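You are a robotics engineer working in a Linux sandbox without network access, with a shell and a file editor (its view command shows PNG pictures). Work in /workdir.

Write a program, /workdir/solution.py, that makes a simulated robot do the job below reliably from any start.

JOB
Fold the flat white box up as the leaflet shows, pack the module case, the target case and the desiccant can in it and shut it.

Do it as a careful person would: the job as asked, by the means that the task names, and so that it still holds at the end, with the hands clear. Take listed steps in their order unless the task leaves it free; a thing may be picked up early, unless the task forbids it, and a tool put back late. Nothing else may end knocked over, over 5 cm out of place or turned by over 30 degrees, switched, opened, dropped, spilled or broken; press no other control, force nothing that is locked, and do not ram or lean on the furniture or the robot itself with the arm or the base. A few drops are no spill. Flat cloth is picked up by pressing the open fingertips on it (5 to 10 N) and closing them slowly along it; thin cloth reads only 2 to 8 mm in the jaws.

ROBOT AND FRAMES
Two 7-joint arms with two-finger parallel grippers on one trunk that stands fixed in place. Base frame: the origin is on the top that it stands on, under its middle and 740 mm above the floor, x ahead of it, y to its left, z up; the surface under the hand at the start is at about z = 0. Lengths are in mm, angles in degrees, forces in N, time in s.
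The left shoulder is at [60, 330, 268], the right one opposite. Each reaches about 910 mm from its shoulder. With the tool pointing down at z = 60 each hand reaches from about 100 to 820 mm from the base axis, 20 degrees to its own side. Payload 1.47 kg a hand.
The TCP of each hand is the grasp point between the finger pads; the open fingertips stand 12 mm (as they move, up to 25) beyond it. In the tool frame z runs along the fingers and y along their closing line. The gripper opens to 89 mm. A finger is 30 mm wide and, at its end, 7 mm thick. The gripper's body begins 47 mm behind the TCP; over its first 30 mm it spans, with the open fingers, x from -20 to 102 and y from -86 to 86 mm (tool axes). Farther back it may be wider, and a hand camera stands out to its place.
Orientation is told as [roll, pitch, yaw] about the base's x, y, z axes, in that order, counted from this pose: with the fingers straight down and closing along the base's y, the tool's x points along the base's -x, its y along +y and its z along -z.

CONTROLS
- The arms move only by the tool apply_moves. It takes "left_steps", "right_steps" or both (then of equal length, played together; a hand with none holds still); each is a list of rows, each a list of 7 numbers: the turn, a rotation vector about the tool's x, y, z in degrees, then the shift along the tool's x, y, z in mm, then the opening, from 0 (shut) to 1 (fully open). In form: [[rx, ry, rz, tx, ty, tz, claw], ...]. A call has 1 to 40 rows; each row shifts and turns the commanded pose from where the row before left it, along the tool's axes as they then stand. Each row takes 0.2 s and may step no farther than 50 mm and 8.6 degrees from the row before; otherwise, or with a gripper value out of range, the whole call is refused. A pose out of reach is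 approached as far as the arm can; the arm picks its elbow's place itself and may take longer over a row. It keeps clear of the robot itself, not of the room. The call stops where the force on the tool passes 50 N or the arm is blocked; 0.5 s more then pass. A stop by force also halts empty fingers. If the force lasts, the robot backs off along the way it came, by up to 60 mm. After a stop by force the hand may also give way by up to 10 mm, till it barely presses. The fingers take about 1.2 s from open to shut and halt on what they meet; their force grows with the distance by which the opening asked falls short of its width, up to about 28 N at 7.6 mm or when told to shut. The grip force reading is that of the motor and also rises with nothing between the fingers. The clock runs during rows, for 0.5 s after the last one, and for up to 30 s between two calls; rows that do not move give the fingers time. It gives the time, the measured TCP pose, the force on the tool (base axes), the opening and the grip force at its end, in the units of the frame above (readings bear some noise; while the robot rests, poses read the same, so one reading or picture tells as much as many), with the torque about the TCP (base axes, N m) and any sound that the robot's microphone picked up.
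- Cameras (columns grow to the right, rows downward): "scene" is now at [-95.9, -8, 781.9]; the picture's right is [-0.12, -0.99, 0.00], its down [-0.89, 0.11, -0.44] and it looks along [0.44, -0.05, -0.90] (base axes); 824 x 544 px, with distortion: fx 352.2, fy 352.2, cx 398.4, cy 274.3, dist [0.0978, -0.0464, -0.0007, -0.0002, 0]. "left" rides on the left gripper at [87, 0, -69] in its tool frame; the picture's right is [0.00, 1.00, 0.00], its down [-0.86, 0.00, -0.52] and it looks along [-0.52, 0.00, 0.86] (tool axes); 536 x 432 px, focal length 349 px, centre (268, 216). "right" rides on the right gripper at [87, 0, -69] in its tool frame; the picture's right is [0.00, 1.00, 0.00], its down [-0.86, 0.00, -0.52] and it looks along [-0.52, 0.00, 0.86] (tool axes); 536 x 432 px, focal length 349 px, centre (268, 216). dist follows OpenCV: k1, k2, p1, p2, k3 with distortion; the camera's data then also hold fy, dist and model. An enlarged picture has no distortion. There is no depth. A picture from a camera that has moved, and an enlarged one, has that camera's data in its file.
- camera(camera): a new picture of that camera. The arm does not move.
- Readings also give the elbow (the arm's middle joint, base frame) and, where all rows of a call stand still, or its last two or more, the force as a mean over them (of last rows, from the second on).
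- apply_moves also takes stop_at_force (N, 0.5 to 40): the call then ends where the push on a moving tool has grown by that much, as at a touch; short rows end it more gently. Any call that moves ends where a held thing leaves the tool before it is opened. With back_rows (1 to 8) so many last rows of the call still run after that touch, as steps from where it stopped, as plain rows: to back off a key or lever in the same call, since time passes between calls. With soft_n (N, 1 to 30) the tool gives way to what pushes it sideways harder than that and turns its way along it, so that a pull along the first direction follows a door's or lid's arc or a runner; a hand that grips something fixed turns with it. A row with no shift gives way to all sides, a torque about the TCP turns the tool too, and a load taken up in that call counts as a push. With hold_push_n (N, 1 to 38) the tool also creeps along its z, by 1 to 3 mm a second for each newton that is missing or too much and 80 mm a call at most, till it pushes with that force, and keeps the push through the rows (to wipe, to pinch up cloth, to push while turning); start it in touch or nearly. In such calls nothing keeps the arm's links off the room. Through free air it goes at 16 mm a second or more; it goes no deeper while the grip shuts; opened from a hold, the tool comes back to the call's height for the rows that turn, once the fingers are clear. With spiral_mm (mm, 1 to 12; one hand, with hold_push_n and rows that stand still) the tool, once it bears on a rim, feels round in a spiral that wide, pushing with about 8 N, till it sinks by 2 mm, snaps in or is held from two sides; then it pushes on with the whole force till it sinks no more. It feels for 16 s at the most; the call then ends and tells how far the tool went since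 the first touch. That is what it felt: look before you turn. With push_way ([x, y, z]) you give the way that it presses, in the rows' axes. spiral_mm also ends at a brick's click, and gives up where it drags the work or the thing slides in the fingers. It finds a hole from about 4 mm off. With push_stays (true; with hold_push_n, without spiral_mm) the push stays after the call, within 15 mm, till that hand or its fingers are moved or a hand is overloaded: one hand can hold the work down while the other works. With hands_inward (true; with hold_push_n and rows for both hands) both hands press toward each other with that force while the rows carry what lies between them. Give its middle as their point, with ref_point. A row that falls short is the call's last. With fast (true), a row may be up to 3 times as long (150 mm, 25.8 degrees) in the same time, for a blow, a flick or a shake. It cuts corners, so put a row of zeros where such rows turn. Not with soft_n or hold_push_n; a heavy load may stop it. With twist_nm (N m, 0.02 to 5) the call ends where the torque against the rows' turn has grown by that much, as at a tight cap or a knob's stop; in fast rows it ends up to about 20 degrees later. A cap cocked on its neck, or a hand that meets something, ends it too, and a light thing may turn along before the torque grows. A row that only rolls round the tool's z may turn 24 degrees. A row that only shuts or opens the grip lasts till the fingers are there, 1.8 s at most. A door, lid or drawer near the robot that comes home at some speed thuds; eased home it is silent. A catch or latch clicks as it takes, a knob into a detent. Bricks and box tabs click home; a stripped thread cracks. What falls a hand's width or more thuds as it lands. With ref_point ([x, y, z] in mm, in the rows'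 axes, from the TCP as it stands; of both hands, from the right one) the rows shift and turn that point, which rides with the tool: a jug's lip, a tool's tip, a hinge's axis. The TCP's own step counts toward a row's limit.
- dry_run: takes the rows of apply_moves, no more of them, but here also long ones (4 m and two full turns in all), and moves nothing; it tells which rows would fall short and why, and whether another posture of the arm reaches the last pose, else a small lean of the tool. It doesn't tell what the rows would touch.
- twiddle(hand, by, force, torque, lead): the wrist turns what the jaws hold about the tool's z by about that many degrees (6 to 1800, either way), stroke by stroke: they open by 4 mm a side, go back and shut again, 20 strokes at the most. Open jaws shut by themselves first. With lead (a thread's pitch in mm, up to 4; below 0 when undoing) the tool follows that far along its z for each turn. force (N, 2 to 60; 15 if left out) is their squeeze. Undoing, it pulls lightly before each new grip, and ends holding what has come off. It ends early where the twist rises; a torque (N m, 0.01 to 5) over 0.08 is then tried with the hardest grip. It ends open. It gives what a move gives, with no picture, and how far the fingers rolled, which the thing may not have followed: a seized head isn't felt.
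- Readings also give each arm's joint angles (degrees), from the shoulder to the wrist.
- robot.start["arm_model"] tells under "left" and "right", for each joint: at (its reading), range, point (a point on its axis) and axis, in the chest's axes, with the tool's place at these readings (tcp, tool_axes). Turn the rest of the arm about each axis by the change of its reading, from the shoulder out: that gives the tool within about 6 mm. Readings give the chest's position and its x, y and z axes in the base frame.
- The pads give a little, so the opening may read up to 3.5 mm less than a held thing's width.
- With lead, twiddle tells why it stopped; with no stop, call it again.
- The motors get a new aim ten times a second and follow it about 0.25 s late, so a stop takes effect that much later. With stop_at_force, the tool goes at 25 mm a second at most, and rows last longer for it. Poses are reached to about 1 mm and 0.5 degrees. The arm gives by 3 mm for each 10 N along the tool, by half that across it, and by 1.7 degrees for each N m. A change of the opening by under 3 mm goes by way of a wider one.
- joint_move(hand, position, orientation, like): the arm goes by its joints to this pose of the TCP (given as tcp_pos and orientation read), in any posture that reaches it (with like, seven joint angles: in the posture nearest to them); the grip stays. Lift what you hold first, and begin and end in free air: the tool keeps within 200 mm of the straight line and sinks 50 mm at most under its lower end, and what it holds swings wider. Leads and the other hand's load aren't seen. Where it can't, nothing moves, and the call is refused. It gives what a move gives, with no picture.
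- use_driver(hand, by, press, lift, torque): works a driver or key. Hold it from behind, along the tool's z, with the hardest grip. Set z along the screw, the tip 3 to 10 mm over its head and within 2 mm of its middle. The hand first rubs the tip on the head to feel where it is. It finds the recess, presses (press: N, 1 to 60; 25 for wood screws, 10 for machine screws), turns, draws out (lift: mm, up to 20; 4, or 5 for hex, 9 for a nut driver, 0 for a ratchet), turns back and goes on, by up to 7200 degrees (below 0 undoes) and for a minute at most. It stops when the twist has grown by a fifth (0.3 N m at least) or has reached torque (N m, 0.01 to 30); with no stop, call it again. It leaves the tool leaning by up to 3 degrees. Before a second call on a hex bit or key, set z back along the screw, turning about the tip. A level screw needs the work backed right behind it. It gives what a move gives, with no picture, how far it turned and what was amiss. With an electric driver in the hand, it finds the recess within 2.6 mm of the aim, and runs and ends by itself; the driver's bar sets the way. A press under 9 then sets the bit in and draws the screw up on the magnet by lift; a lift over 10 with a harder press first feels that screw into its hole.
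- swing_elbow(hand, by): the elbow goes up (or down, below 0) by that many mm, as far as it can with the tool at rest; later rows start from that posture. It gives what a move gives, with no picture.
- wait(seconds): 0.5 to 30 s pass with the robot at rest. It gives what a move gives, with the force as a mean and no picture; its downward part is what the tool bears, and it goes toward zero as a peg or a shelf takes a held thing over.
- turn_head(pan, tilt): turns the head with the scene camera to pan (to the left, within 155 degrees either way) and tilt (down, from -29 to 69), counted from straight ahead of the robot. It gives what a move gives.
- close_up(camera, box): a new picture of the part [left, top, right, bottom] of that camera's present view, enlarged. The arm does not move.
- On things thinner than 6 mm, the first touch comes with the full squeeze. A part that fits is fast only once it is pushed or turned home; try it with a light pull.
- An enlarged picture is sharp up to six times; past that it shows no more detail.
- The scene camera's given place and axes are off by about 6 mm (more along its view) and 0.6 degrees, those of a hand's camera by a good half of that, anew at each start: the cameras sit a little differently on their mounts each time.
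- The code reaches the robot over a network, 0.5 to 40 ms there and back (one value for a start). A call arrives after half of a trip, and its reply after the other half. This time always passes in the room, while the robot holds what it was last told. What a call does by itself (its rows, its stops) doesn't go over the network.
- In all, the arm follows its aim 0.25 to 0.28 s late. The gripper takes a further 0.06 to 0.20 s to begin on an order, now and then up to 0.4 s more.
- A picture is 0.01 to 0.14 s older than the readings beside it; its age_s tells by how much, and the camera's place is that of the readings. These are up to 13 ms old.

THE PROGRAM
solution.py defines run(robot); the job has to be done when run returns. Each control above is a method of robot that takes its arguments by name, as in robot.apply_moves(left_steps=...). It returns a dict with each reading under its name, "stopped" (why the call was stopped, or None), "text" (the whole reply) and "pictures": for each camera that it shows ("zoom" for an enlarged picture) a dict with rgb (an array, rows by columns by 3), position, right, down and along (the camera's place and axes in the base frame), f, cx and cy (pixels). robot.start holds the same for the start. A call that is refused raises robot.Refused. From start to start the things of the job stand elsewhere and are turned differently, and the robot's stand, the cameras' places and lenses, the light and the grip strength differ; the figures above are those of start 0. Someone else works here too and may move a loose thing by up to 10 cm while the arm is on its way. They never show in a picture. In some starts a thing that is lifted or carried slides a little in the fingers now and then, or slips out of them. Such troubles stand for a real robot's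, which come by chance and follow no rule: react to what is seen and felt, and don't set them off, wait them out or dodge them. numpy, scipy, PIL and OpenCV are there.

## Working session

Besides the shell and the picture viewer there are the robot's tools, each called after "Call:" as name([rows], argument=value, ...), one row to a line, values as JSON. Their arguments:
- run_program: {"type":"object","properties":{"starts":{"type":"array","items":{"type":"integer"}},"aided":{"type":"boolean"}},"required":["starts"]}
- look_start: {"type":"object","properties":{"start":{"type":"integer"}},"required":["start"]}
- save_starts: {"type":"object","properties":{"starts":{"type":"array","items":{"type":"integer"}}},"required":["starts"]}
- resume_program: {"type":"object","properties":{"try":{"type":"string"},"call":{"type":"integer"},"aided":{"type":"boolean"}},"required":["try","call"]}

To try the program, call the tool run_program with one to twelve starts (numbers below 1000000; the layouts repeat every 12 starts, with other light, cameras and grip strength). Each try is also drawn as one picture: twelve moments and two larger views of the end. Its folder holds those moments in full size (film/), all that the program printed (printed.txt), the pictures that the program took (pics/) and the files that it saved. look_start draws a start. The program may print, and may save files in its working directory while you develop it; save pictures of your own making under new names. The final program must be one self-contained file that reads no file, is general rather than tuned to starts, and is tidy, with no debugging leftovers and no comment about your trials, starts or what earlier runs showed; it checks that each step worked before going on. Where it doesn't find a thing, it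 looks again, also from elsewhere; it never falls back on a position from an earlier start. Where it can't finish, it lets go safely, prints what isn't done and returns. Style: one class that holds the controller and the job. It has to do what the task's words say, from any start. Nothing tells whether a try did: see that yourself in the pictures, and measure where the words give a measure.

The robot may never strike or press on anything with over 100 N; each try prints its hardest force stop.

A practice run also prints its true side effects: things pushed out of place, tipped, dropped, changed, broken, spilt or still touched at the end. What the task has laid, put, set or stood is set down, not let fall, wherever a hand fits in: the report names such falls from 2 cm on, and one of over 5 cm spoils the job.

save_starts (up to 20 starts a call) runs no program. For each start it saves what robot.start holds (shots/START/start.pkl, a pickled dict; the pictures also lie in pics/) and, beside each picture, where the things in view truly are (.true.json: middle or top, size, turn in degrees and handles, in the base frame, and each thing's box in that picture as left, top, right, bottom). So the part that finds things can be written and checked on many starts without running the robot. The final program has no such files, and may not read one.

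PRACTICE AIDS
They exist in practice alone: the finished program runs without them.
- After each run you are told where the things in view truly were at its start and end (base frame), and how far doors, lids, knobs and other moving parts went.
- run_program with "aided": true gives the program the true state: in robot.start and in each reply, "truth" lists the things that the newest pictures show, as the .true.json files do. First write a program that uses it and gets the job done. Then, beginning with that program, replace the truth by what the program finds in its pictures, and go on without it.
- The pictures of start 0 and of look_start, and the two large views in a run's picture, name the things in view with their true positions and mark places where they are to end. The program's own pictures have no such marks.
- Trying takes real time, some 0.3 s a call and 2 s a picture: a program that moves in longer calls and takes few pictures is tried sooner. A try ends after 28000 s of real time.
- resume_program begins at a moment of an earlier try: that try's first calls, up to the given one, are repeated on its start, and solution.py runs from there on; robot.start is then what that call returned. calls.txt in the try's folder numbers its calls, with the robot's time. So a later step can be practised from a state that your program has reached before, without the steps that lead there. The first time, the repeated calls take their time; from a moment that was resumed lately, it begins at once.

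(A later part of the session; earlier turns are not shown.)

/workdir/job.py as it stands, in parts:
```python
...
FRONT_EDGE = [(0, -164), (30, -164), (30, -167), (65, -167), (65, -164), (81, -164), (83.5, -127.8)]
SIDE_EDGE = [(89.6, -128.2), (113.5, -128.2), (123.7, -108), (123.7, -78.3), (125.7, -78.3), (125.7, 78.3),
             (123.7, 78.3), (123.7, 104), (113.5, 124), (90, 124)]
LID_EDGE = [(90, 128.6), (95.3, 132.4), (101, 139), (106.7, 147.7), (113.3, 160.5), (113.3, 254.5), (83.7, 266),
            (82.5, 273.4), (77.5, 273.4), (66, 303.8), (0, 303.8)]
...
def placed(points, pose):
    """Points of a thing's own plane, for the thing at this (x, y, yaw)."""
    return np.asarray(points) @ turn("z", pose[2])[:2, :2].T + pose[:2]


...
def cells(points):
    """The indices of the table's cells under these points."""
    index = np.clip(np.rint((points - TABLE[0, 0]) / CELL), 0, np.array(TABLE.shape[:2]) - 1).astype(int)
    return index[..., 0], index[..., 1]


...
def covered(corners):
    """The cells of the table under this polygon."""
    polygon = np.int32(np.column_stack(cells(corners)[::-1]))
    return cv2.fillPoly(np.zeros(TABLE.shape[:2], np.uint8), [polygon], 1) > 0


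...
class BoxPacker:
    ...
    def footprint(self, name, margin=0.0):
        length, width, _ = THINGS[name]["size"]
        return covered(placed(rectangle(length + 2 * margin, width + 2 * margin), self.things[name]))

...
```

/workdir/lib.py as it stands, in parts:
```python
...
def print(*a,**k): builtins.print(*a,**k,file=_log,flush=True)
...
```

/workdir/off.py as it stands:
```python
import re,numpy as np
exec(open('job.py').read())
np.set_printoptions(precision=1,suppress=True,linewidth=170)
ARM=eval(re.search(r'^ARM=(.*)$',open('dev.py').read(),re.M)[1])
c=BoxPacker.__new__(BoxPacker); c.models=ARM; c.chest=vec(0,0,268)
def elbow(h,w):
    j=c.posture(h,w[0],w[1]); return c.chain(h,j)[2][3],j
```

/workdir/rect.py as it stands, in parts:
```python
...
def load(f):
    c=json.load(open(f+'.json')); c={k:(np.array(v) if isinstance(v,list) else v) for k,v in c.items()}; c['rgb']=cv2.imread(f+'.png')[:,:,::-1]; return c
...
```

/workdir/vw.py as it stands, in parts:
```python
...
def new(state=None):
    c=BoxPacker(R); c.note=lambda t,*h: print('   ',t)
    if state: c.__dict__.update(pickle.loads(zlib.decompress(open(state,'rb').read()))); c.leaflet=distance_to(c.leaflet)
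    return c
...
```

```bash
cd /workdir && cat p6_shut.py p7_run.py dev.py lg.sh mk2.sh pp.py mont.py; ls runs | tail -15
```

```text
    # ---------------------------------------------------------------- shutting

    def shut(self):
        back, front = "left", "right"

        def behind(angle):
            b, z = (WALL + LID) * unit(angle) + (END + BAR + 2, -20)
            return self.at(45, b, z, tool(180))

        def on_lid(gap, along, lean=0.0, width=0.0, a=0.0):
            b, z = vec(END, WALL + CARD / 2) + along * unit(180 - gap) + CARD / 2 * unit(90 - gap)
            return self.at(a, b, z, tool(180, 0, lean), width, (0, width / 2 + PLATE * (gap > lean)))

        def astride(lean, b=84.5):
            return self.at(0, b, 31, tool(180, 0, lean), OPEN, (0, -OPEN / 2))

        def guide(b, z=49.5, lean=10.0):
            return self.at(15, b, z, tool(90, 0, -lean), 0, (-HALF_FINGER, 0))

        self.pack()
        self.hold_front(*PACKING)
        self.park(back)
        self.travel(back, behind(28), 190)
        self.move(back, *map(behind, range(32, 90, 8)), step=12)
        self.note("upright", back)
        self.move(back, on_lid(80, 130, 5, a=45), on_lid(70, 130, 12, a=45), on_lid(62, 130, 16, a=45), step=8)
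        self.note("broken", back)
        self.grip(front, 20)
        self.move(front, self.at(0, -EAR, 48, tool(180), 20), self.at(0, -120, 55, tool(180, 0, -10)), step=10)
        self.travel(front, guide(-95, 20, 20), 70)
        self.move(front, guide(-83.5, 20, 20), step=4)
        self.note("stop", front)
        for gap in (52, 45, 38):
            self.move(back, on_lid(gap, 130, 16, a=gap - 20), step=8)
            self.note("over", back)
        self.move(back, on_lid(28, 90, 18, 50), on_lid(20, 66, 22, OPEN), astride(19, 95), step=8)
        self.move(back, astride(18.5), step=3)
        self.note("backed", back)
        self.move(front, guide(-100, 30, 20), guide(-105), step=8)
        for b in (-75, -64):
            self.move(front, guide(b), step=3)
            self.note("guide", front, back)
        for lean in (15, 13, 11):
            self.move(back, astride(lean), angle=1)
            self.note("tuck", front, back)
        if self.force(back)[2] > 18:
            raise Failure("the lid does not go down")
        for b in (-68, -72, -85):
            self.move(front, guide(b), step=3)
            self.note("off", front, back)
        self.move(front, guide(-85, 76), guide(-40, 76), step=12)
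        self.move(front, guide(-40, 56), step=4)
        self.note("second", front, back)
        self.move(back, self.shifted(back, 40 * UP + 15 * self.axes[:, 1]), step=8)
        self.move(front, guide(-40, 47), step=1.5)
        self.note("down", front)
        self.dwell(6)
        self.move(front, guide(-40, 70), step=6)
        self.park(back)
        self.check_shut()

    def check_shut(self):
        """Makes sure that the mat shows close before and behind the box, and close over the front of its lid."""
        above = self.locate()
        aslant = self.look_from(*self.above_box(55, -40), 150)
        self.park("right")
        ends_clear = [self.shows_mat(above, (-50, b, RIM), (50, b, RIM)) for b in (-END - 7, END + 13)]
        lid_down = self.shows_mat(aslant, (-WING, -68, RIM + 10), (-WING, -45, RIM + 10))
        self.note(f"shut {ends_clear} {lid_down}")
        if not (all(ends_clear) and lid_down):
            raise Failure("the lid does not stay down with its flap inside")

    # ---------------------------------------------------------------- the job

    def withdraw(self):
        """Puts back what is being carried, lets go of everything and brings both hands clear."""
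        self.holder = None
        self.settle(*HANDS)
        if self.load and self.state["right_width"] > 15:
            name, pose, yaw, lean = self.load
            self.things[name] = pose
            with suppress(Failure):
                self.travel("right", self.grasp(name, yaw, lean, 33)[:2] + (0.0,), 78)
                self.set_down(name, yaw, lean)
        self.load = None
        for hand in HANDS:
            with suppress(Failure):
                if 1 < self.state[hand + "_width"] < 70:
                    self.grip(hand, self.state[hand + "_width"] + 16)
                self.move(hand, self.shifted(hand, 45 * UP), step=12)
        for hand in 2 * sorted(HANDS, key=lambda h: -self.aim[h][0][0]):
            with suppress(Failure):
                self.park(hand, self.aim[hand][0][2])

    def attempt(self, step, *args):
        """Does a step; if it goes wrong, lets go, finds the box again and begins the step anew."""
        for tried in range(TRIES):
            try:
                if tried and self.work is not None:
                    self.locate()
                return step(*args)
            except (Failure, self.robot.Refused) as trouble:
                self.note(f"TROUBLE {str(trouble)[:90]}", *HANDS)
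                self.withdraw()
                if tried == TRIES - 1:
                    raise Failure(str(trouble)) from trouble

    def run(self):
        stages = {
            "finding the box and the things to pack": [(self.survey,), (self.clear_space,)],
            "folding the sides up": [(self.fold_sides,)],
            "folding the ears in": [(self.fold_ears, 1), (self.fold_ears, -1)],
            "raising the front wall": [(self.crease_roll,), (self.lift_front,)],
            "locking the front wall": [(self.lock_front,)],
            "raising the lid": [(self.crease_back,)],
            "folding the wings and the flap": [(self.fold_wing, 1), (self.fold_wing, -1), (self.bend_flap,)],
            "packing": [(self.pack,)],
            "shutting the box": [(self.shut,)],
        }
        for done, steps in enumerate(stages.values()):
            try:
                for step in steps:
                    self.attempt(*step)
            except Failure as trouble:
                print(f"Stopped because {trouble}. Not done: {', '.join(list(stages)[done:])}.")
                return
        print("The box is folded, packed and shut.")

import builtins,pickle,zlib,base64,traceback
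np.set_printoptions(precision=1,suppress=True,linewidth=170)
_log=open('log.txt','w')
def log(*a,**k): builtins.print(*a,**k,file=_log,flush=True)
AB={'left side':'LS','right side':'RS','left front ear':'LF','right front ear':'RF','left back ear':'LB','right back ear':'RB','front wall':'FW','wall top':'WT','inner wall':'IW','back wall':'BW','lid':'LID','left lid wing':'LW','right lid wing':'RW','lid flap':'FL'}
ARM={'left': {'at': [32.08, -10.85, 6.61, 109.83, 1.21, 80.94, -141.62], 'range': [[-175.0, 175.0], [-116.0, 118.0], [-175.0, 175.0], [-3.0, 181.0], [-175.0, 175.0], [-95.0, 178.0], [-175.0, 175.0]], 'point': [[60.0, 330.0, 0.0], [60.0, 330.0, 0.0], [13.3, 359.3, 287.8], [53.4, 327.0, 297.6], [327.1, 108.1, 320.3], [327.1, 108.1, 320.3], [386.7, 60.9, 223.3]], 'axis': [[0.0, 0.0, -1.0], [0.5312, 0.8473, 0.0], [0.1595, -0.1, -0.9821], [0.6234, 0.7816, 0.0217], [-0.7742, 0.6131, 0.1572], [0.6209, 0.7839, 0.0008], [-0.0007, -0.0005, 1.0]], 'slides': [False, False, False, False, False, False, False], 'tcp': [386.9, 61.0, 73.5], 'tool_axes': [[-1.0, 0.0, -0.0007], [0.0, 1.0, 0.0005], [0.0007, 0.0005, -1.0]]}, 'right': {'at': [-64.3, -13.72, 41.06, 111.21, 9.11, 79.35, 154.26], 'range': [[-175.0, 175.0], [-116.0, 118.0], [-175.0, 175.0], [-3.0, 181.0], [-175.0, 175.0], [-95.0, 178.0], [-175.0, 175.0]], 'point': [[60.0, -330.0, 0.0], [60.0, -330.0, 0.0], [29.9, -267.4, 284.7], [77.6, -287.1, 294.1], [398.8, -428.5, 306.0], [398.8, -428.5, 306.0], [467.3, -461.5, 209.0]], 'axis': [[0.0, 0.0, 1.0], [0.9011, 0.4337, 0.0], [-0.1028, 0.2137, 0.9715], [0.4027, 0.902, -0.1557], [0.8851, -0.4271, -0.1848], [0.4346, 0.9006, -0.0001], [-0.0001, -0.0001, -1.0]], 'slides': [False, False, False, False, False, False, False], 'tcp': [467.3, -461.5, 59.2], 'tool_axes': [[-1.0, 0.0003, 0.0001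], [0.0003, 1.0, -0.0001], [-0.0001, -0.0001, -1.0]]}}
DEV={'left':0,'right':0}
class Dev(BoxPacker):
    show=list(AB.values())
    def __init__(s,robot,n=0):
        s.n=n; s.truth=robot.start.get('truth') or []
        robot.start.setdefault('arm_model',ARM); robot.start.setdefault('chest position',[0,0,268])
        super().__init__(robot)
        for h in HANDS:
            if s.state[h+'_finger_force']>10: s.aim[h]=s.aim[h][:2]+(0.0,)
    def call(s,name,**k):
        old=s.state
        try: r=super().call(name,**k)
        except s.robot.Refused as e: log('REFUSED',name,e); raise
        pass; s.n+=1; s.truth=r.get('truth') or s.truth
        x=[l for l in r['text'].split('\n') if l.strip() and not l.startswith(('left_','right_','time_s','chest','head pan','left joints allow','right joints allow','stops so far'))]
        if 'left_elbow' in r and name!='camera':
            if r['left_elbow'][1]>418: log(f'  <{s.n}> ELBOW',r['left_elbow'])
            for h in HANDS:
                d=np.linalg.norm(s.body(h,s.pose(h)+(0,))[0]-r[h+'_elbow'])
                if abs(d-DEV[h])>70 or name=='swing_elbow' and h==k['hand']: DEV[h]=d; log(f'  <{s.n}> swing {h} {d:.0f}',s.pose(h)[0],r[h+'_joint angles'],*((f"by {k['by']:.0f} from J3 {old[h+'_joint angles'][2]} {r['time_s']-old['time_s']:.1f}s",s.pose(h)[0]-s.aim[h][0]) if name=='swing_elbow' else ()))
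        if x and name not in('camera','close_up') and 'as was asked' not in x[0]: log(f'  <{s.n}>',' | '.join(x).replace('(the readings are from after the stop); the commanded pose is now the measured one','')[:200])
        return r
    def move_both(s,paths,*a,**k):
        r=super().move_both(paths,*a,**k)
        if r and 'short' in r: log(f'  <{s.n}> SHORT',[(h,s.pose(h)[0]-paths[h][-1][0],s.state[h+'_joint angles']) for h in paths])
        return r
    def parts(s):
        T={t['name'][15:]:t for t in s.truth if t['name'].startswith('flat')}
        if 'back wall' not in T and 'lid' in T and s.box is not None:
            p=s.axes.T@(vec(*T['lid']['pivot'])-vec(*s.box[:2],0)); T['back wall']={'now':heading((p[1]-END,p[2]-1.6))}
        return T
    def note(s,tag,*hands):
        T=s.parts()
        log(f"[{s.n} {s.state['time_s']:.0f}s] {tag}",*[f"{h[0]} at{s.where(h)} F{s.axes.T@s.force(h)} w{s.state[h+'_width']}" for h in hands if s.box is not None],*(['|',' '.join(f"{a}={T[k]['now']:.0f}" for k,a in AB.items() if k in T and abs(T[k]['now'])>1.5 and a in s.show),*[a+'?' for k,a in AB.items() if k not in T and a in s.show],*(([int(x) for x in T['']['centre']],T['']['yaw'],T['']['tilt']) if '' in T else ())] if T else []))
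    def snap(s,tag='',b=30,size=230):
        if not hasattr(s,'scene'): s.scene=s.robot.start['pictures'].get('scene') or s.call('camera',camera='scene')['pictures']['scene']
        c=s.scene; d=vec(*s.box[:2],0)+s.axes@vec(0,b,30)-c['position']; z=d@c['along']
        x,y=c['cx']+c['f']*(d@c['right'])/z,c['cy']+c['f']*(d@c['down'])/z; r=c['f']*size/z
        s.call('close_up',camera='scene',box=[int(max(0,x-r)),int(max(0,y-r*.66)),int(min(824,x+r)),int(min(544,y+r*.66))]); s.note('snap '+tag)
    def attempt(s,step,*a,**k):
        s.save(); s.note(f"STEP {getattr(step,'__name__','')} {a}"); return super().attempt(step,*a,**k)
    def save(s):
        d={k:v for k,v in s.__dict__.items() if k not in('robot','state','truth','scene','leaflet')}
        d['t']=s.state['time_s']
        if s.leaflet is not None: d['leaflet']=s.leaflet<0
        open(f'state_{s.n}.z','wb').write(zlib.compress(pickle.dumps(d)))
    def restore(s,texts):
        D=[pickle.loads(zlib.decompress(base64.b64decode(t))) for t in texts]
        s.__dict__.update(min(D,key=lambda d:abs(d.get('t',s.state['time_s'])-s.state['time_s'])*10+sum(np.linalg.norm(d['aim'][h][0]-d['bias'][h]-s.state[h+'_tcp_pos']) for h in HANDS)))
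        if s.leaflet is not None: s.leaflet=distance_to(s.leaflet)
def run(robot):
    c=Dev(robot)
    if STATES and robot.start['time_s']>1: c.restore(STATES)
    try: stage(c)
    except Failure as e: log('FAIL',e)
    except Exception: log(traceback.format_exc())
    c.save(); log('END',c.n)
#!/bin/bash
# lg.sh run start [from-pattern] [width]
grep -vE "swing|can: row [0-9]*$" runs/$1_start$2/log.txt | sed -n "/${3:-.}/,\$p" | sed 's/  */ /g; s/the force on the tool passed its limit/LIMIT/; s/\[ /[/g; s/ [A-Z]*?//g; s/ [LR][SFB]=[-0-9]*//g; s/out of reach, approached as far as the arm can/OOR/' | cut -c1-${4:-150}
#!/bin/bash
# ./mk2.sh [runs/NNN_startK/state_N.z ...]  -> dev solution.py (with saved controller states for resumes; the nearest one is taken)
cd /workdir; cat p[0-7]_*.py > job.py; cat job.py dev.py st.py > solution.py; echo "STATES=[]" >> solution.py
for f in "$@"; do echo "STATES.append('$(base64 -w0 $f)')" >> solution.py; done; python3 -m py_compile solution.py; date +%T
import sys,glob
d=sys.argv[1]
fs=sorted([f for f in glob.glob(d+'/pics/*.png') if '/000_' not in f],key=lambda f:int(f.split('/')[-1].split('_')[0]))
m=dict(zip([int(l.split()[0]) for l in open(d+'/calls.txt') if 'camera' in l or 'close_up' in l],fs))
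for a in sys.argv[2:]:
    lo,hi=(map(int,a.split('-')) if '-' in a else (int(a),)*2)
    print(*[f for k,f in m.items() if lo<=k<=hi])
import sys,cv2,numpy as np,glob,os
# usage: mont.py out cols scale files...
os.path.exists(sys.argv[1]) and os.remove(sys.argv[1])
out=sys.argv[1];cols=int(sys.argv[2]);sc=float(sys.argv[3]);fs=sys.argv[4:]
ims=[]
for f in fs:
    im=cv2.imread(f); im=cv2.resize(im,None,fx=sc,fy=sc,interpolation=cv2.INTER_AREA)
    cv2.putText(im,os.path.basename(f)[:-4],(3,14),0,0.5,(0,255,255),1); ims.append(im)
H=max(i.shape[0] for i in ims);W=max(i.shape[1] for i in ims)
rows=(len(ims)+cols-1)//cols
g=np.zeros((rows*H,cols*W,3),np.uint8)
for k,im in enumerate(ims): g[k//cols*H:k//cols*H+im.shape[0],k%cols*W:k%cols*W+im.shape[1]]=im
cv2.imwrite(out,g)
062_start47
063_start5
064_start5
065_start48
065_start49
065_start50
065_start51
065_start52
065_start53
065_start54
065_start55
065_start56
065_start57
065_start58
065_start59
```

```bash
cd /workdir && ./lg.sh 065 48 "work " 170 | head -3; ./lg.sh 065 48 "STEP crease_roll" 170 | head -40; ls runs/065_start48 runs/065_start48/film
```

```text
[53 60s] work [220. 16. 0.] | [139, 170, 2] -176.0 0
[53 60s] STEP fold_sides () | [139, 170, 2] -176.0 0
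[53 60s] stance 17 side -1 lifter right [90. 180. 10. 30. 84.5 19.2] | [139, 170, 2] -176.0 0
[301 486s] STEP crease_roll () | [220, 16, 2] 0.0 0
[304 491s] pin 3 [14, 21, 29, 24] l at[27.5 26.6 2.9] F[-0.4 0.6 23.8] w0.0 | [220, 16, 1] 0.0 0
[309 498s] squeeze -1.0 1.9 -0.3 r at[26.5 -167.6 3. ] F[0.1 0.3 0.7] w0.0 l at[27.5 26.6 2.9] F[-1. 1.2 22.7] w0.0 | [220, 16, 1] 0.0 0
[310 500s] rest r at[25.9 -177.2 41.2] F[0.2 -0.5 -0.7] w0.0 | [220, 16, 1] 0.0 0
[313 508s] low r at[24.9 -117.8 9.7] F[0.4 -0.1 -0.1] w0.0 | [220, 16, 1] 0.0 0
[313 508s] pin 0 [23] l at[27.6 26.5 2.9] F[-0.5 0.9 23.3] w0.0 | [220, 16, 1] 0.0 0
[318 515s] squeeze -1.0 0.6 1.9 r at[24.4 -169. 2.7] F[0.2 -1.9 2.7] w0.0 l at[27.6 26.5 2.9] F[-1.5 0.8 22.3] w0.0 | [220, 16, 1] 0.0 0
[319 517s] rest r at[24. -177.9 39.4] F[-0. -0.1 0.6] w0.0 | [220, 16, 1] 0.0 0
[322 525s] low r at[25.6 -117.5 10.3] F[0.5 -0.5 0.7] w0.0 | [220, 16, 1] 0.0 0
[323 526s] pin 1 [23, 24] l at[27.6 26.4 2.9] F[-1.2 -1. 24.4] w0.0 | [220, 16, 1] 0.0 0
[328 533s] squeeze -1.0 2.2 4.0 r at[25.7 -170.9 1.5] F[-0.2 -4. 1.5] w0.0 l at[27.7 26.5 2.9] F[-1.3 -0.3 24.4] w0.0 | [220, 16, 1] 0.0 0
[329 536s] squeeze -6.0 1.7 -0.2 r at[26.2 -165. 3. ] F[0.5 0.2 0.5] w0.0 l at[27.7 26.5 2.9] F[-0.9 -0.3 24.3] w0.0 | [220, 16, 1] 0.0 0
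[330 537s] rest r at[26.3 -177.9 41.5] F[0.5 0.2 -0.8] w0.0 | [220, 16, 1] 0.0 0
[333 546s] low r at[23.8 -118.3 10. ] F[-0.5 1. 0.8] w0.0 | [220, 16, 1] 0.0 0
[333 546s] TROUBLE the inner wall did not bend l at[27.7 26.5 2.9] F[-1. 0.2 24.8] w0.0 r at[23.8 -118.3 10. ] F[-0.5 1. 0.8] w0.0 | [220, 16, 1] 0.0 0
[347 565s] located [221. 16.5 0.3] 1.00 | [220, 16, 2] 0.0 0
[362 585s] pin 5 [1, 6, 12, 16, 21, 24] l at[26.1 24.4 2.9] F[-1.4 0.8 23.7] w0.0 | [220, 16, 1] 0.0 0
[370 595s] squeeze -1.0 0.6 -0.3 r at[25.6 -169.1 2.8] F[0. 0.3 0.6] w0.2 l at[26.2 24.3 2.9] F[-2.3 0.7 24.2] w0.0 | [220, 16, 1] 0.0 0
[371 596s] rest r at[25.5 -177.7 40.9] F[-0.1 0.1 -1.2] w0.2 | [220, 16, 1] 0.0 0
[374 604s] low r at[25.1 -117. 11. ] F[0.2 -0.2 0.5] w0.2 | [220, 16, 1] 0.0 0
[374 604s] pin 0 [23] l at[26.2 24.3 2.9] F[-0.9 1.5 23.4] w0.0 | [220, 16, 1] 0.0 0
[379 612s] squeeze -1.0 1.2 0.7 r at[24.7 -169.9 2.7] F[-0.5 -0.7 1.6] w0.2 l at[26.3 24.3 2.9] F[-0.8 1.3 22.9] w0.0 | [220, 16, 1] 0.0 0
[380 613s] rest r at[24.2 -179.3 41.2] F[0.7 -0.5 0.3] w0.2 | [220, 16, 1] 0.0 0
[383 621s] low r at[25.9 -117.2 10. ] F[0.3 0.7 0.7] w0.2 | [220, 16, 1] 0.0 0
[384 622s] pin 1 [23, 26] l at[26.3 24.3 2.9] F[-2.5 -0.3 26.5] w0.0 | [221, 16, 1] 0.0 0
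[389 630s] squeeze -1.0 1.0 0.1 r at[24.2 -168.2 2.8] F[-0.8 -0.1 3.6] w0.2 l at[26.3 24.3 2.9] F[-2. 0.2 26.1] w0.0 | [221, 16, 1] 0.0 0
[390 631s] rest r at[24.8 -178.4 39.5] F[-0.5 -0.1 0.7] w0.2 | [221, 16, 1] 0.0 0
[393 639s] low r at[24.3 -117.9 10.9] F[-0.7 -0.5 -0.8] w0.2 | [221, 16, 1] 0.0 0
[393 639s] TROUBLE the inner wall did not bend l at[26.4 24.3 2.9] F[-1.9 -0.1 25.9] w0.0 r at[24.3 -117.9 10.9] F[-0.7 -0.5 -0.8] w0.2 | [221, 16, 1] 0.0 0
[406 657s] located [221.4 16.1 0.2] 1.00 | [221, 16, 2] 0.0 0
[420 676s] pin 4 [0, 6, 15, 18, 26] l at[27. 25.8 2.7] F[-2.3 3.8 25.6] w0.0 | [221, 16, 1] 0.0 0
[428 685s] squeeze -1.0 1.0 1.5 r at[25.9 -168.2 2.9] F[1.5 -1.5 3.1] w0.0 l at[27.2 25.5 2.7] F[-2.6 4.1 26.3] w0.0 | [221, 16, 1] 0.0 0
[429 686s] rest r at[25.8 -178. 40.2] F[0.3 1.1 1. ] w0.0 | [221, 16, 1] 0.0 0
[432 695s] low r at[23.9 -119.8 9.7] F[0.1 0.1 0.2] w0.0 | [221, 16, 1] 0.0 0
[433 696s] pin 1 [25, 25] l at[27.2 25.3 2.8] F[-2. 2.4 24.9] w0.0 | [221, 16, 1] 0.0 0
[438 703s] squeeze -1.0 1.6 -0.0 r at[23.9 -170. 2.6] F[-1.3 0. 3.2] w0.0 l at[27.4 25.3 2.8] F[-1.8 0. 23.2] w0.0 | [221, 16, 1] 0.0 0
[439 705s] rest r at[23.9 -178.6 41. ] F[-0.4 0. 0.4] w0.0 | [221, 16, 1] 0.0 0
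[442 713s] low r at[25.6 -120.6 11.5] F[-0.7 -0.1 -0.1] w0.0 | [221, 16, 1] 0.0 0
[443 714s] pin 1 [22, 25] l at[27.5 25.2 2.8] F[-0.2 1.7 25.3] w0.0 | [221, 16, 1] 0.0 0
[448 721s] squeeze -1.0 1.0 2.4 r at[25.4 -169.8 2.6] F[-0.1 -2.4 3. ] w0.0 l at[27.5 25.1 2.8] F[-1.7 1. 25.9] w0.0 | [221, 16, 1] 0.0 0
runs/065_start48:
calls.txt
film
film.png
log.txt
pics
printed.txt
solution.py
state_0.z
state_238.z
state_267.z
state_301.z
state_460.z
state_53.z

runs/065_start48/film:
00_0s.png
01_33s.png
02_56s.png
03_95s.png
04_139s.png
05_176s.png
06_243s.png
07_303s.png
08_426s.png
09_595s.png
10_660s.png
11_742s.png
```

```bash
cd /workdir && ./lg.sh 065 49 "STEP pack" 190 | sed 's/| .*//' | head -70
```

```text
[542 894s] STEP pack () 
[548 900s] pinched the front wall r at[-0.4 -78.7 24.8] F[0.9 0.7 -0.2] w9.5 
[549 902s] slid r at[-0.5 -79.5 25. ] F[-0.2 -0.8 -0.1] w9.5 
[555 909s] located [254.2 -3.4 0.4] 0.69 
[555 909s] approach module case [255.4 -565.3 169.3] [25. 180. 0.] 
[555 909s] approach module case [255.4 -565.3 169.3] [25. 180. 0.] 
[566 927s] pinched the module case r at[-2.3 -561.3 4.6] F[-0.4 -0.9 0.1] w52.2 
[581 942s] ends [41 48 49 50 51] 
[586 950s] set r at[-39.8 2.8 8. ] F[-0.4 -0.7 -0.8] w52.2 
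[592 957s] located [255.4 -3.5 0.2] 0.65 
[592 957s] module case at [-40.6 0.5] 90 
[592 957s] approach target case [281.1 -412.2 11. ] [24. 180. 10.] 
[592 957s] approach target case [281.1 -412.2 11. ] [24. 180. 10.] 
[601 972s] pinched the target case r at[22.7 -408.7 10.2] F[-0.4 0.1 -0.3] w48.1 
[614 984s] ends [23 35 36 37 38] 
[619 992s] set r at[35.9 -14.8 13.5] F[-0.6 0. 0.7] w48.1 
[627 1002s] located [255.4 -3.4 0.2] 0.67 
[627 1002s] module case at [-40.2 0.5] 90 
[627 1002s] target case at [36.3 -18.2] 90 
[627 1002s] approach desiccant can [579.1 -318.7 177.6] [24. 225. 10.] 
[627 1002s] approach desiccant can [579.1 -318.7 177.6] [24. 225. 10.] 
 <630> stopped in row 5 (right hand): LIMIT at 50 N 
[630 1008s] TROUBLE the right hand was held up: stopped in row 5 (right hand): the force on the tool passed it l at[64.7 334.1 167. ] F[-0.3 -0.2 -0.9] w88.6 r at[264.1 -252.1 144.5] F[-2.9 
[642 1023s] located [253.2 -3.4 0.7] 0.69 
[645 1025s] located [253.2 -3.3 0.7] 0.69 
[645 1025s] module case at [-39. 0.7] 90 
[645 1025s] target case at [37.2 -18.2] 90 
[645 1025s] approach desiccant can [579.1 -318.7 177.6] [24. 225. 10.] 
[645 1025s] approach desiccant can [579.1 -318.7 177.6] [24. 225. 10.] 
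 <648> stopped in row 7 (right hand): LIMIT at 57 N 
[648 1032s] TROUBLE the right hand was held up: stopped in row 7 (right hand): the force on the tool passed it l at[69.9 332.9 168.5] F[-0.5 0.2 0. ] w88.6 r at[284.4 -288.5 132.5] F[-4.2 -0
[660 1047s] located [246.7 -6.2 0.4] 0.67 
[663 1049s] located [246.9 -6.2 0.4] 0.67 
[663 1049s] module case at [-37.9 1. ] 90 
[663 1049s] approach target case [290.6 -21.1 89.9] [25. 180. 0.] 
[663 1049s] approach target case [290.6 -21.1 89.9] [25. 180. 0.] 
[673 1062s] approach target case [284.5 -24.4 90. ] [18. 180. 0.] 
[683 1073s] approach target case [284.8 -24.2 89.9] [22. 180. 0.] 
[693 1087s] approach target case [284.6 -24.2 89.9] [18. 180. 0.] 
[703 1099s] approach target case [284.9 -24. 90. ] [22. 180. 0.] 
[713 1112s] TROUBLE the target case could not be taken l at[73.9 334.6 167.2] F[-0.6 -0.7 -1. ] w88.6 r at[69.9 -19.3 288.2] F[0.5 0.5 0.4] w89.1 
END 722
```

```bash
cd /workdir && python3 pp.py runs/065_start48 340-350; python3 pp.py runs/065_start48 290-301; cat shots/0/*.true.json 2>/dev/null | head -0; ls shots/0 shots/0/pics; python3 - <<'E'
import json,glob
for f in glob.glob('/workdir/shots/0/**/*scene.true.json',recursive=True):
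    for t in json.load(open(f)):
        if 'key' in t['name'] or 'leaf' in t['name']: print(t)
E
```

```text
runs/065_start48/pics/394_right.png
runs/065_start48/pics/345_right.png
shots/0:
pics
start.pkl

shots/0/pics:
000_left.json
000_left.png
000_left.true.json
000_right.json
000_right.png
000_right.true.json
000_scene.json
000_scene.png
000_scene.true.jsonTraceback (most recent call last):
  File "<stdin>", line 4, in <module>
TypeError: string indices must be integers, not 'str'
```

```bash
cd /workdir && for s in 50 51 52 53 54 55 56 57 58 59 49; do echo == $s; ./lg.sh 065 $s "STEP crease_roll" 130 | sed '/STEP lift_front/,$d' | grep -E "squeeze|STEP" | sed 's/l at.*|/|/'; done
```

```text
== 50
[301 479s] STEP crease_roll () | [243, 17, 2] 0.0 0
[309 491s] squeeze -1.0 3.5 2.5 r at[14.3 -170.2 -0.1] F[-1.1 -2.5 4.2] w0.0 | [243, 17, 
[310 493s] squeeze -6.0 6.3 10.9 r at[14.3 -169.2 0. ] F[2.4 -10.9 1.5] w0.0 | [243, 17, 
[311 495s] squeeze -7.8 7.4 14.3 r at[14.2 -168.8 0. ] F[2.8 -14.3 1.8] w0.0 | [243, 17,
== 51
[271 429s] STEP crease_roll () | [246, 15, 2] -1.0 0
[281 443s] squeeze -1.0 2.9 6.2 r at[10.2 -171.1 0.1] F[1.4 -6.2 2.1] w0.1 | [246, 15, 1] 
[282 446s] squeeze -4.6 5.6 12.5 r at[10.2 -170.5 -0.1] F[3.6 -12.5 4.8] w0.1 | [246, 15,
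== 52
[280 445s] STEP crease_roll () | [247, 17, 2] -1.0 0
[289 458s] squeeze -1.0 2.2 2.3 r at[6.4 -169.7 -0.1] F[-0.5 -2.3 2.4] w0.0 | [247, 17, 
[290 460s] squeeze -6.0 5.3 10.1 r at[6.1 -168.6 -0.2] F[4.9 -10.1 0.9] w0.0 | [247, 17,
[291 462s] squeeze -8.1 7.0 14.1 r at[5.9 -168.2 -0.2] F[4.2 -14.1 2.4] w0.0 | [247, 17, 
== 53
[276 431s] STEP crease_roll () | [246, 14, 2] 0.0 0
[284 442s] squeeze -1.0 1.4 5.8 r at[8.7 -169.8 -0.2] F[2.8 -5.8 1.4] w0.0 | [246, 14, 1
[285 444s] squeeze -3.0 3.0 8.6 r at[8.7 -169.6 -0.2] F[1.7 -8.6 3. ] w0.0 | [246, 14, 1]
[286 446s] squeeze -4.9 4.1 13.7 r at[8.3 -168.7 -0.1] F[5.1 -13.7 1.7] w0.0 | [246, 14,
== 54
[288 454s] STEP crease_roll () | [246, 16, 2] 0.0 0
[297 467s] squeeze -1.0 1.1 9.8 r at[8.6 -169.7 -0.3] F[3.5 -9.8 2.7] w0.0 | [246, 15, 1] 
[298 468s] squeeze -2.0 1.8 9.0 r at[8.5 -169.4 -0.2] F[4. -9. 0.3] w0.0 | [246, 15, 1] 0.0
[299 470s] squeeze -3.3 2.9 12.1 r at[8.4 -169.3 -0.1] F[2.4 -12.1 4.2] w0.0 | [246, 16, 
== 55
[292 457s] STEP crease_roll () | [243, 19, 2] 0.0 0
[299 467s] squeeze -1.0 3.6 -0.6 r at[9.5 -169.9 -0.4] F[0.7 0.6 0.5] w0.1 | [243, 19, 1]
[300 469s] squeeze -6.0 6.2 8.5 r at[8.9 -168.5 -0.1] F[3. -8.5 3.2] w0.1 | [243, 19, 1]
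[301 472s] squeeze -10.0 9.2 14.7 r at[8.2 -167.7 -0.2] F[4.3 -14.7 2.2] w0.1 | [243, 19
== 56
[314 498s] STEP crease_roll () | [244, 14, 2] 1.0 0
[322 510s] squeeze -1.0 2.0 3.5 r at[12. -170.4 -0.1] F[2.6 -3.5 2.3] w0.2 | [244, 14, 1
[323 512s] squeeze -6.0 5.3 14.1 r at[11.5 -169. -0.1] F[4.7 -14.1 3.8] w0.2 | [244, 14, 
== 57
[282 443s] STEP crease_roll () | [243, 17, 2] 0.0 0
[289 454s] squeeze -1.0 0.8 0.9 r at[11.3 -169.3 -0.1] F[-0.6 -0.9 1.7] w0.0 | [243, 17, 
[290 456s] squeeze -6.0 4.5 11.2 r at[11.2 -168.3 -0.1] F[2.5 -11.2 3.3] w0.0 | [243, 17
[291 458s] squeeze -7.1 5.4 11.2 r at[11.2 -168. 0. ] F[2.4 -11.2 1.9] w0.0 | [243, 17, 
[292 459s] squeeze -8.5 6.4 13.4 r at[11.1 -167.6 0. ] F[2.7 -13.4 1.5] w0.0 | [243, 18,
== 58
[344 544s] STEP crease_roll () | [240, 17, 2] 0.0 0
[353 557s] squeeze -1.0 3.6 -0.4 r at[12.7 -169.9 0.7] F[-0.6 0.4 -0.6] w0.2 | [240, 17,
[354 559s] squeeze -6.0 6.3 11.2 r at[12.3 -168.7 0. ] F[2.4 -11.2 3.9] w0.2 | [240, 17,
[355 561s] squeeze -7.6 7.3 11.6 r at[12. -168.3 0. ] F[4.2 -11.6 1.6] w0.2 | [240, 17, 
== 59
[300 451s] STEP crease_roll () | [243, 5, 2] 0.0 0
[308 462s] squeeze -1.0 3.7 4.9 r at[14.8 -171.3 -0.1] F[1.3 -4.9 0.8] w0.0 | [243, 5, 1
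[309 465s] squeeze -6.0 6.8 14.6 r at[14.4 -170.2 0.1] F[5.1 -14.6 1.2] w0.0 | [243, 5, 
== 49
[281 440s] STEP crease_roll () | [240, 17, 2] 1.0 0
[291 454s] squeeze -1.0 0.2 2.7 r at[15.1 -168.8 -0.1] F[-0.1 -2.7 1.1] w0.0 | [240, 17,
[292 456s] squeeze -3.8 2.1 7.6 r at[14.9 -168. -0.2] F[1.7 -7.6 2.3] w0.0 | [240, 17, 1
[293 458s] squeeze -5.6 3.4 10.9 r at[14.9 -167.7 -0.2] F[3.2 -10.9 -0.1] w0.0 | [240, 1
[294 459s] squeeze -6.5 4.0 13.1 r at[15.2 -167.3 -0.2] F[3.8 -13.1 2.6] w0.0 | [240, 17,
```

```bash
cd /workdir && cat vw.py; python3 - <<'E'
import json,glob
d=json.load(open('/workdir/shots/0/pics/000_scene.true.json'))
for t in (d['things'] if 'things' in d else list(d.values())[-1]):
    if 'key' in str(t) or 'leaf' in str(t): print(t)
E
python3 mont.py m.png 2 1.0 runs/065_start48/pics/345_right.png runs/065_start48/pics/394_right.png
```

```text
from off import *
from see0 import truth,dif
import glob,json,pickle,zlib
class R: start={'arm_model':ARM,'chest position':[0,0,268],**{h+k:v for h in HANDS for k,v in (('_tcp_pos',[0,0,0]),('_orientation',[0,0,0]),('_width',89))}}
def new(state=None):
    c=BoxPacker(R); c.note=lambda t,*h: print('   ',t)
    if state: c.__dict__.update(pickle.loads(zlib.decompress(open(state,'rb').read()))); c.leaflet=distance_to(c.leaflet)
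    return c
def getview(c,f):
    p=json.load(open(f[:-4]+'.json')); p['rgb']=cv2.imread(f)[:,:,::-1]; h=f[:-4].split('_')[-1]
    c.call=lambda *a,**k:{'pictures':{h:p}}; return c.snapshot(h)
def pics(d):
    fs=[f for f in sorted(glob.glob(d+'/pics/*.png')) if '/000_' not in f]
    return dict(zip([int(l.split()[0]) for l in open(d+'/calls.txt') if 'camera' in l or 'close_up' in l],fs))
{'name': 'leaflet', 'centre': [448.0, 248.0, 133.0], 'size': [420.0, 193.0, 265.0], 'yaw': -84.0, 'tilt': 0, 'foot_top_z': [0.0, 265.0], 'box': [103, 111, 360, 277]}
{'name': 'hex key', 'centre': [499.0, -152.0, 1.0], 'size': [95.0, 36.0, 2.0], 'yaw': -78.0, 'tilt': 0, 'foot_top_z': [0.0, 3.0], 'handles': [[481.0, -146.0, 1.0]], 'box': [410, 186, 442, 206]}
```

View /workdir/m.png

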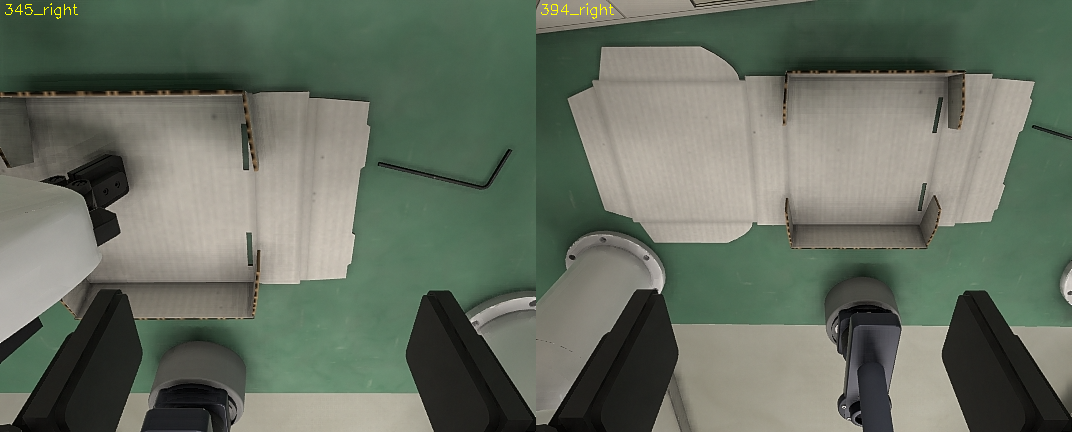

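```bash
cd /workdir && cat > t1.py <<'E'
from vw import *
import sys
ims=[]
for f in sys.argv[1:]:
    c=new(f); print(f,c.work,c.box,c.wall)
    im=np.zeros((*c.taken.shape,3),np.uint8); im[c.taken]=(200,200,200)
    half = np.array(FRONT_EDGE + SIDE_EDGE + LID_EDGE); P=np.vstack([half, half[::-1] * (-1, 1)])
    im[covered(placed(P,c.work))]+=np.uint8((0,50,0))
    im[covered(placed(P,c.box))]+=np.uint8((50,0,0))
    im[c.leaflet<0]//=2
    for n in c.things: im[c.footprint(n)]=(0,0,255)
    for p in [(150, 0), (132, -110), (132, 110), (-15, -184), (5, -184), (25, -184), (42, -184)]:
        i,j=cells(placed(p,c.work)); im[i-1:i+1,j-1:j+1]=(0,255,255)
    ims.append(im[::-1,::-1][:380,50:])
cv2.imwrite('m.png',np.hstack(ims))
E
python3 t1.py runs/065_start48/state_53.z $(ls runs/062_start36/state_5?.z)
```

```text
runs/065_start48/state_53.z [220.  16.   0.] [140.21 169.56 183.84] 646.0
runs/062_start36/state_53.z [220.  24.   0.] [ 138.36  170.12 -176.17] 644.0
```

View /workdir/m.png

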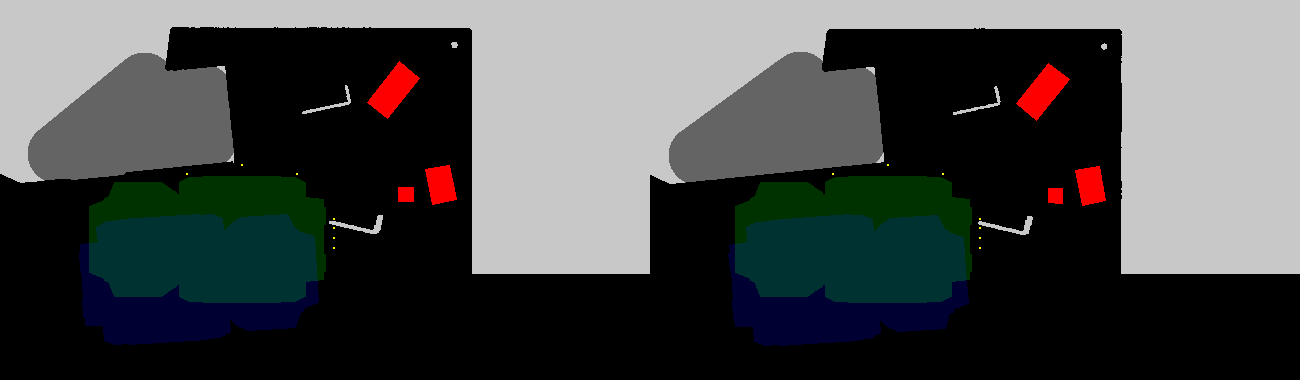

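```bash
cd /workdir && python3 t1.py runs/065_start49/state_542.z $(ls runs/065_start52/state_5??.z | tail -1); sed -n '625,632p;645,650p' runs/065_start49/calls.txt | cut -c1-200; ./lg.sh 065 52 "STEP pack" 190 | sed 's/| .*//' | head -40
```

```text
runs/065_start49/state_542.z [240.  16.   0.] [256.28 -64.87  -0.29] 646.0
runs/065_start52/state_540.z [244.  16.   0.] [261.61 -68.32  -0.79] 646.0
625 1000.7 s apply_moves
626 1001.6 s apply_moves
627 1001.7 s camera
628 1004.3 s apply_moves
629 1006.8 s apply_moves
630 1008.2 s apply_moves
631 1009.5 s apply_moves
632 1011.1 s apply_moves
645 1025.1 s camera
646 1028.2 s apply_moves
647 1030.1 s apply_moves
648 1032.3 s apply_moves
649 1033.6 s apply_moves
650 1034.8 s apply_moves
[540 898s] STEP pack () 
[546 904s] pinched the front wall r at[-1. -80.3 26.4] F[0.1 -0.6 -0.3] w9.7 
[547 906s] slid r at[-1.2 -80.3 26.4] F[-0.2 -0.8 0.2] w9.7 
[553 912s] located [255.7 -2.5 -0.1] 0.86 
[553 912s] approach module case [596.8 -381.7 93.2] [-61.2 180. 10. ] 
[553 912s] approach module case [596.8 -381.7 93.2] [-61.2 180. 10. ] 
[561 929s] wall r at[389.2 -377.3 32.7] F[0.1 0. 0.7] w0.0 
[563 935s] hooked r at[388.3 -377.4 6.6] F[0.2 -0.1 -0.3] w0.0 
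[589 964s] approach module case [612.1 -285.6 92.9] [-91.8 180. 10. ] 
[594 973s] wall r at[388.9 -278.9 32.2] F[-0.5 -0. 0.2] w0.3 
[596 977s] hooked r at[387.6 -279.5 22.5] F[-0.7 -1.3 -0.3] w0.3 
[624 1008s] approach module case [612.4 -285.4 93. ] [-92.3 180. 10. ] 
[632 1020s] wall r at[388.7 -278. 33.2] F[-0.4 0.8 0.9] w0.1 
[634 1024s] hooked r at[386. -277.4 22.4] F[-0.1 -0.2 0.3] w0.1 
[662 1054s] approach module case [612.5 -285.4 93. ] [-92.6 180. 10. ] 
[670 1066s] wall r at[388.6 -279.8 32.9] F[-1.1 0.8 1. ] w0.0 
[672 1070s] hooked r at[385.4 -279.6 22.5] F[-0.2 -0.2 0.6] w0.0 
[700 1102s] approach module case [612.3 -285.5 93.1] [-92.2 180. 10. ] 
[708 1113s] wall r at[389. -281.5 34.9] F[-0.7 0.3 0. ] w0.0 
[710 1118s] hooked r at[386.7 -281.5 22.7] F[-0.7 -0.5 1.5] w0.0 
[738 1148s] TROUBLE the module case could not be taken l at[93.6 372.5 314.7] F[-0.2 0.3 -0.3] w0.0 r at[229. -156.6 329.6] F[0. 0. 0.] w88.8 
[752 1173s] located [255.6 -2.4 -0.1] 0.74 
[755 1176s] located [255.9 -2.3 -0.1] 0.73 
[755 1176s] approach module case [612.4 -285.4 93. ] [-92.2 180. 10. ] 
[755 1176s] approach module case [612.4 -285.4 93. ] [-92.2 180. 10. ] 
[760 1187s] wall r at[388.5 -279.7 33.2] F[0.2 -0.3 -0.3] w0.0 
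[762 1191s] hooked r at[386.1 -279.9 22.7] F[-0.6 0.4 1.4] w0.0 
[788 1223s] approach module case [612.4 -285.4 93. ] [-92.3 180. 10. ] 
[793 1232s] wall r at[388.6 -281.8 30.4] F[-0.8 0.5 -0.5] w0.3 
[795 1235s] hooked r at[386.3 -281.6 22.4] F[-0.2 0.1 0.9] w0.3 
[823 1268s] approach module case [612.2 -285. 93. ] [-92. 180. 10.] 
[831 1280s] wall r at[388.2 -279.1 34.9] F[-2. 0.4 0.3] w0.0 
[833 1285s] hooked r at[386.9 -278.7 22.5] F[-0.3 0.7 0.8] w0.0 
[861 1317s] approach module case [612.4 -285.5 93. ] [-92.4 180. 10. ] 
[869 1331s] wall r at[388.7 -283.2 34.2] F[-1. -0.7 -0.8] w0.1 
[871 1335s] hooked r at[385.6 -282.4 22.8] F[-0.9 -0.3 0.4] w0.1 
[899 1366s] approach module case [612.4 -284.9 93.1] [-92.3 180. 10. ] 
[907 1380s] wall r at[388.2 -283.2 34.5] F[0.6 -0.2 0.4] w0.1 
[909 1384s] hooked r at[386.2 -281.8 22.4] F[0.1 -0.1 0.2] w0.1 
[937 1415s] TROUBLE the module case could not be taken l at[93.5 372.9 315.4] F[-0.1 0.6 -0.6] w0.0 r at[228.2 -156.8 329.1] F[-0. 0.2 0. ] w88.7 
```

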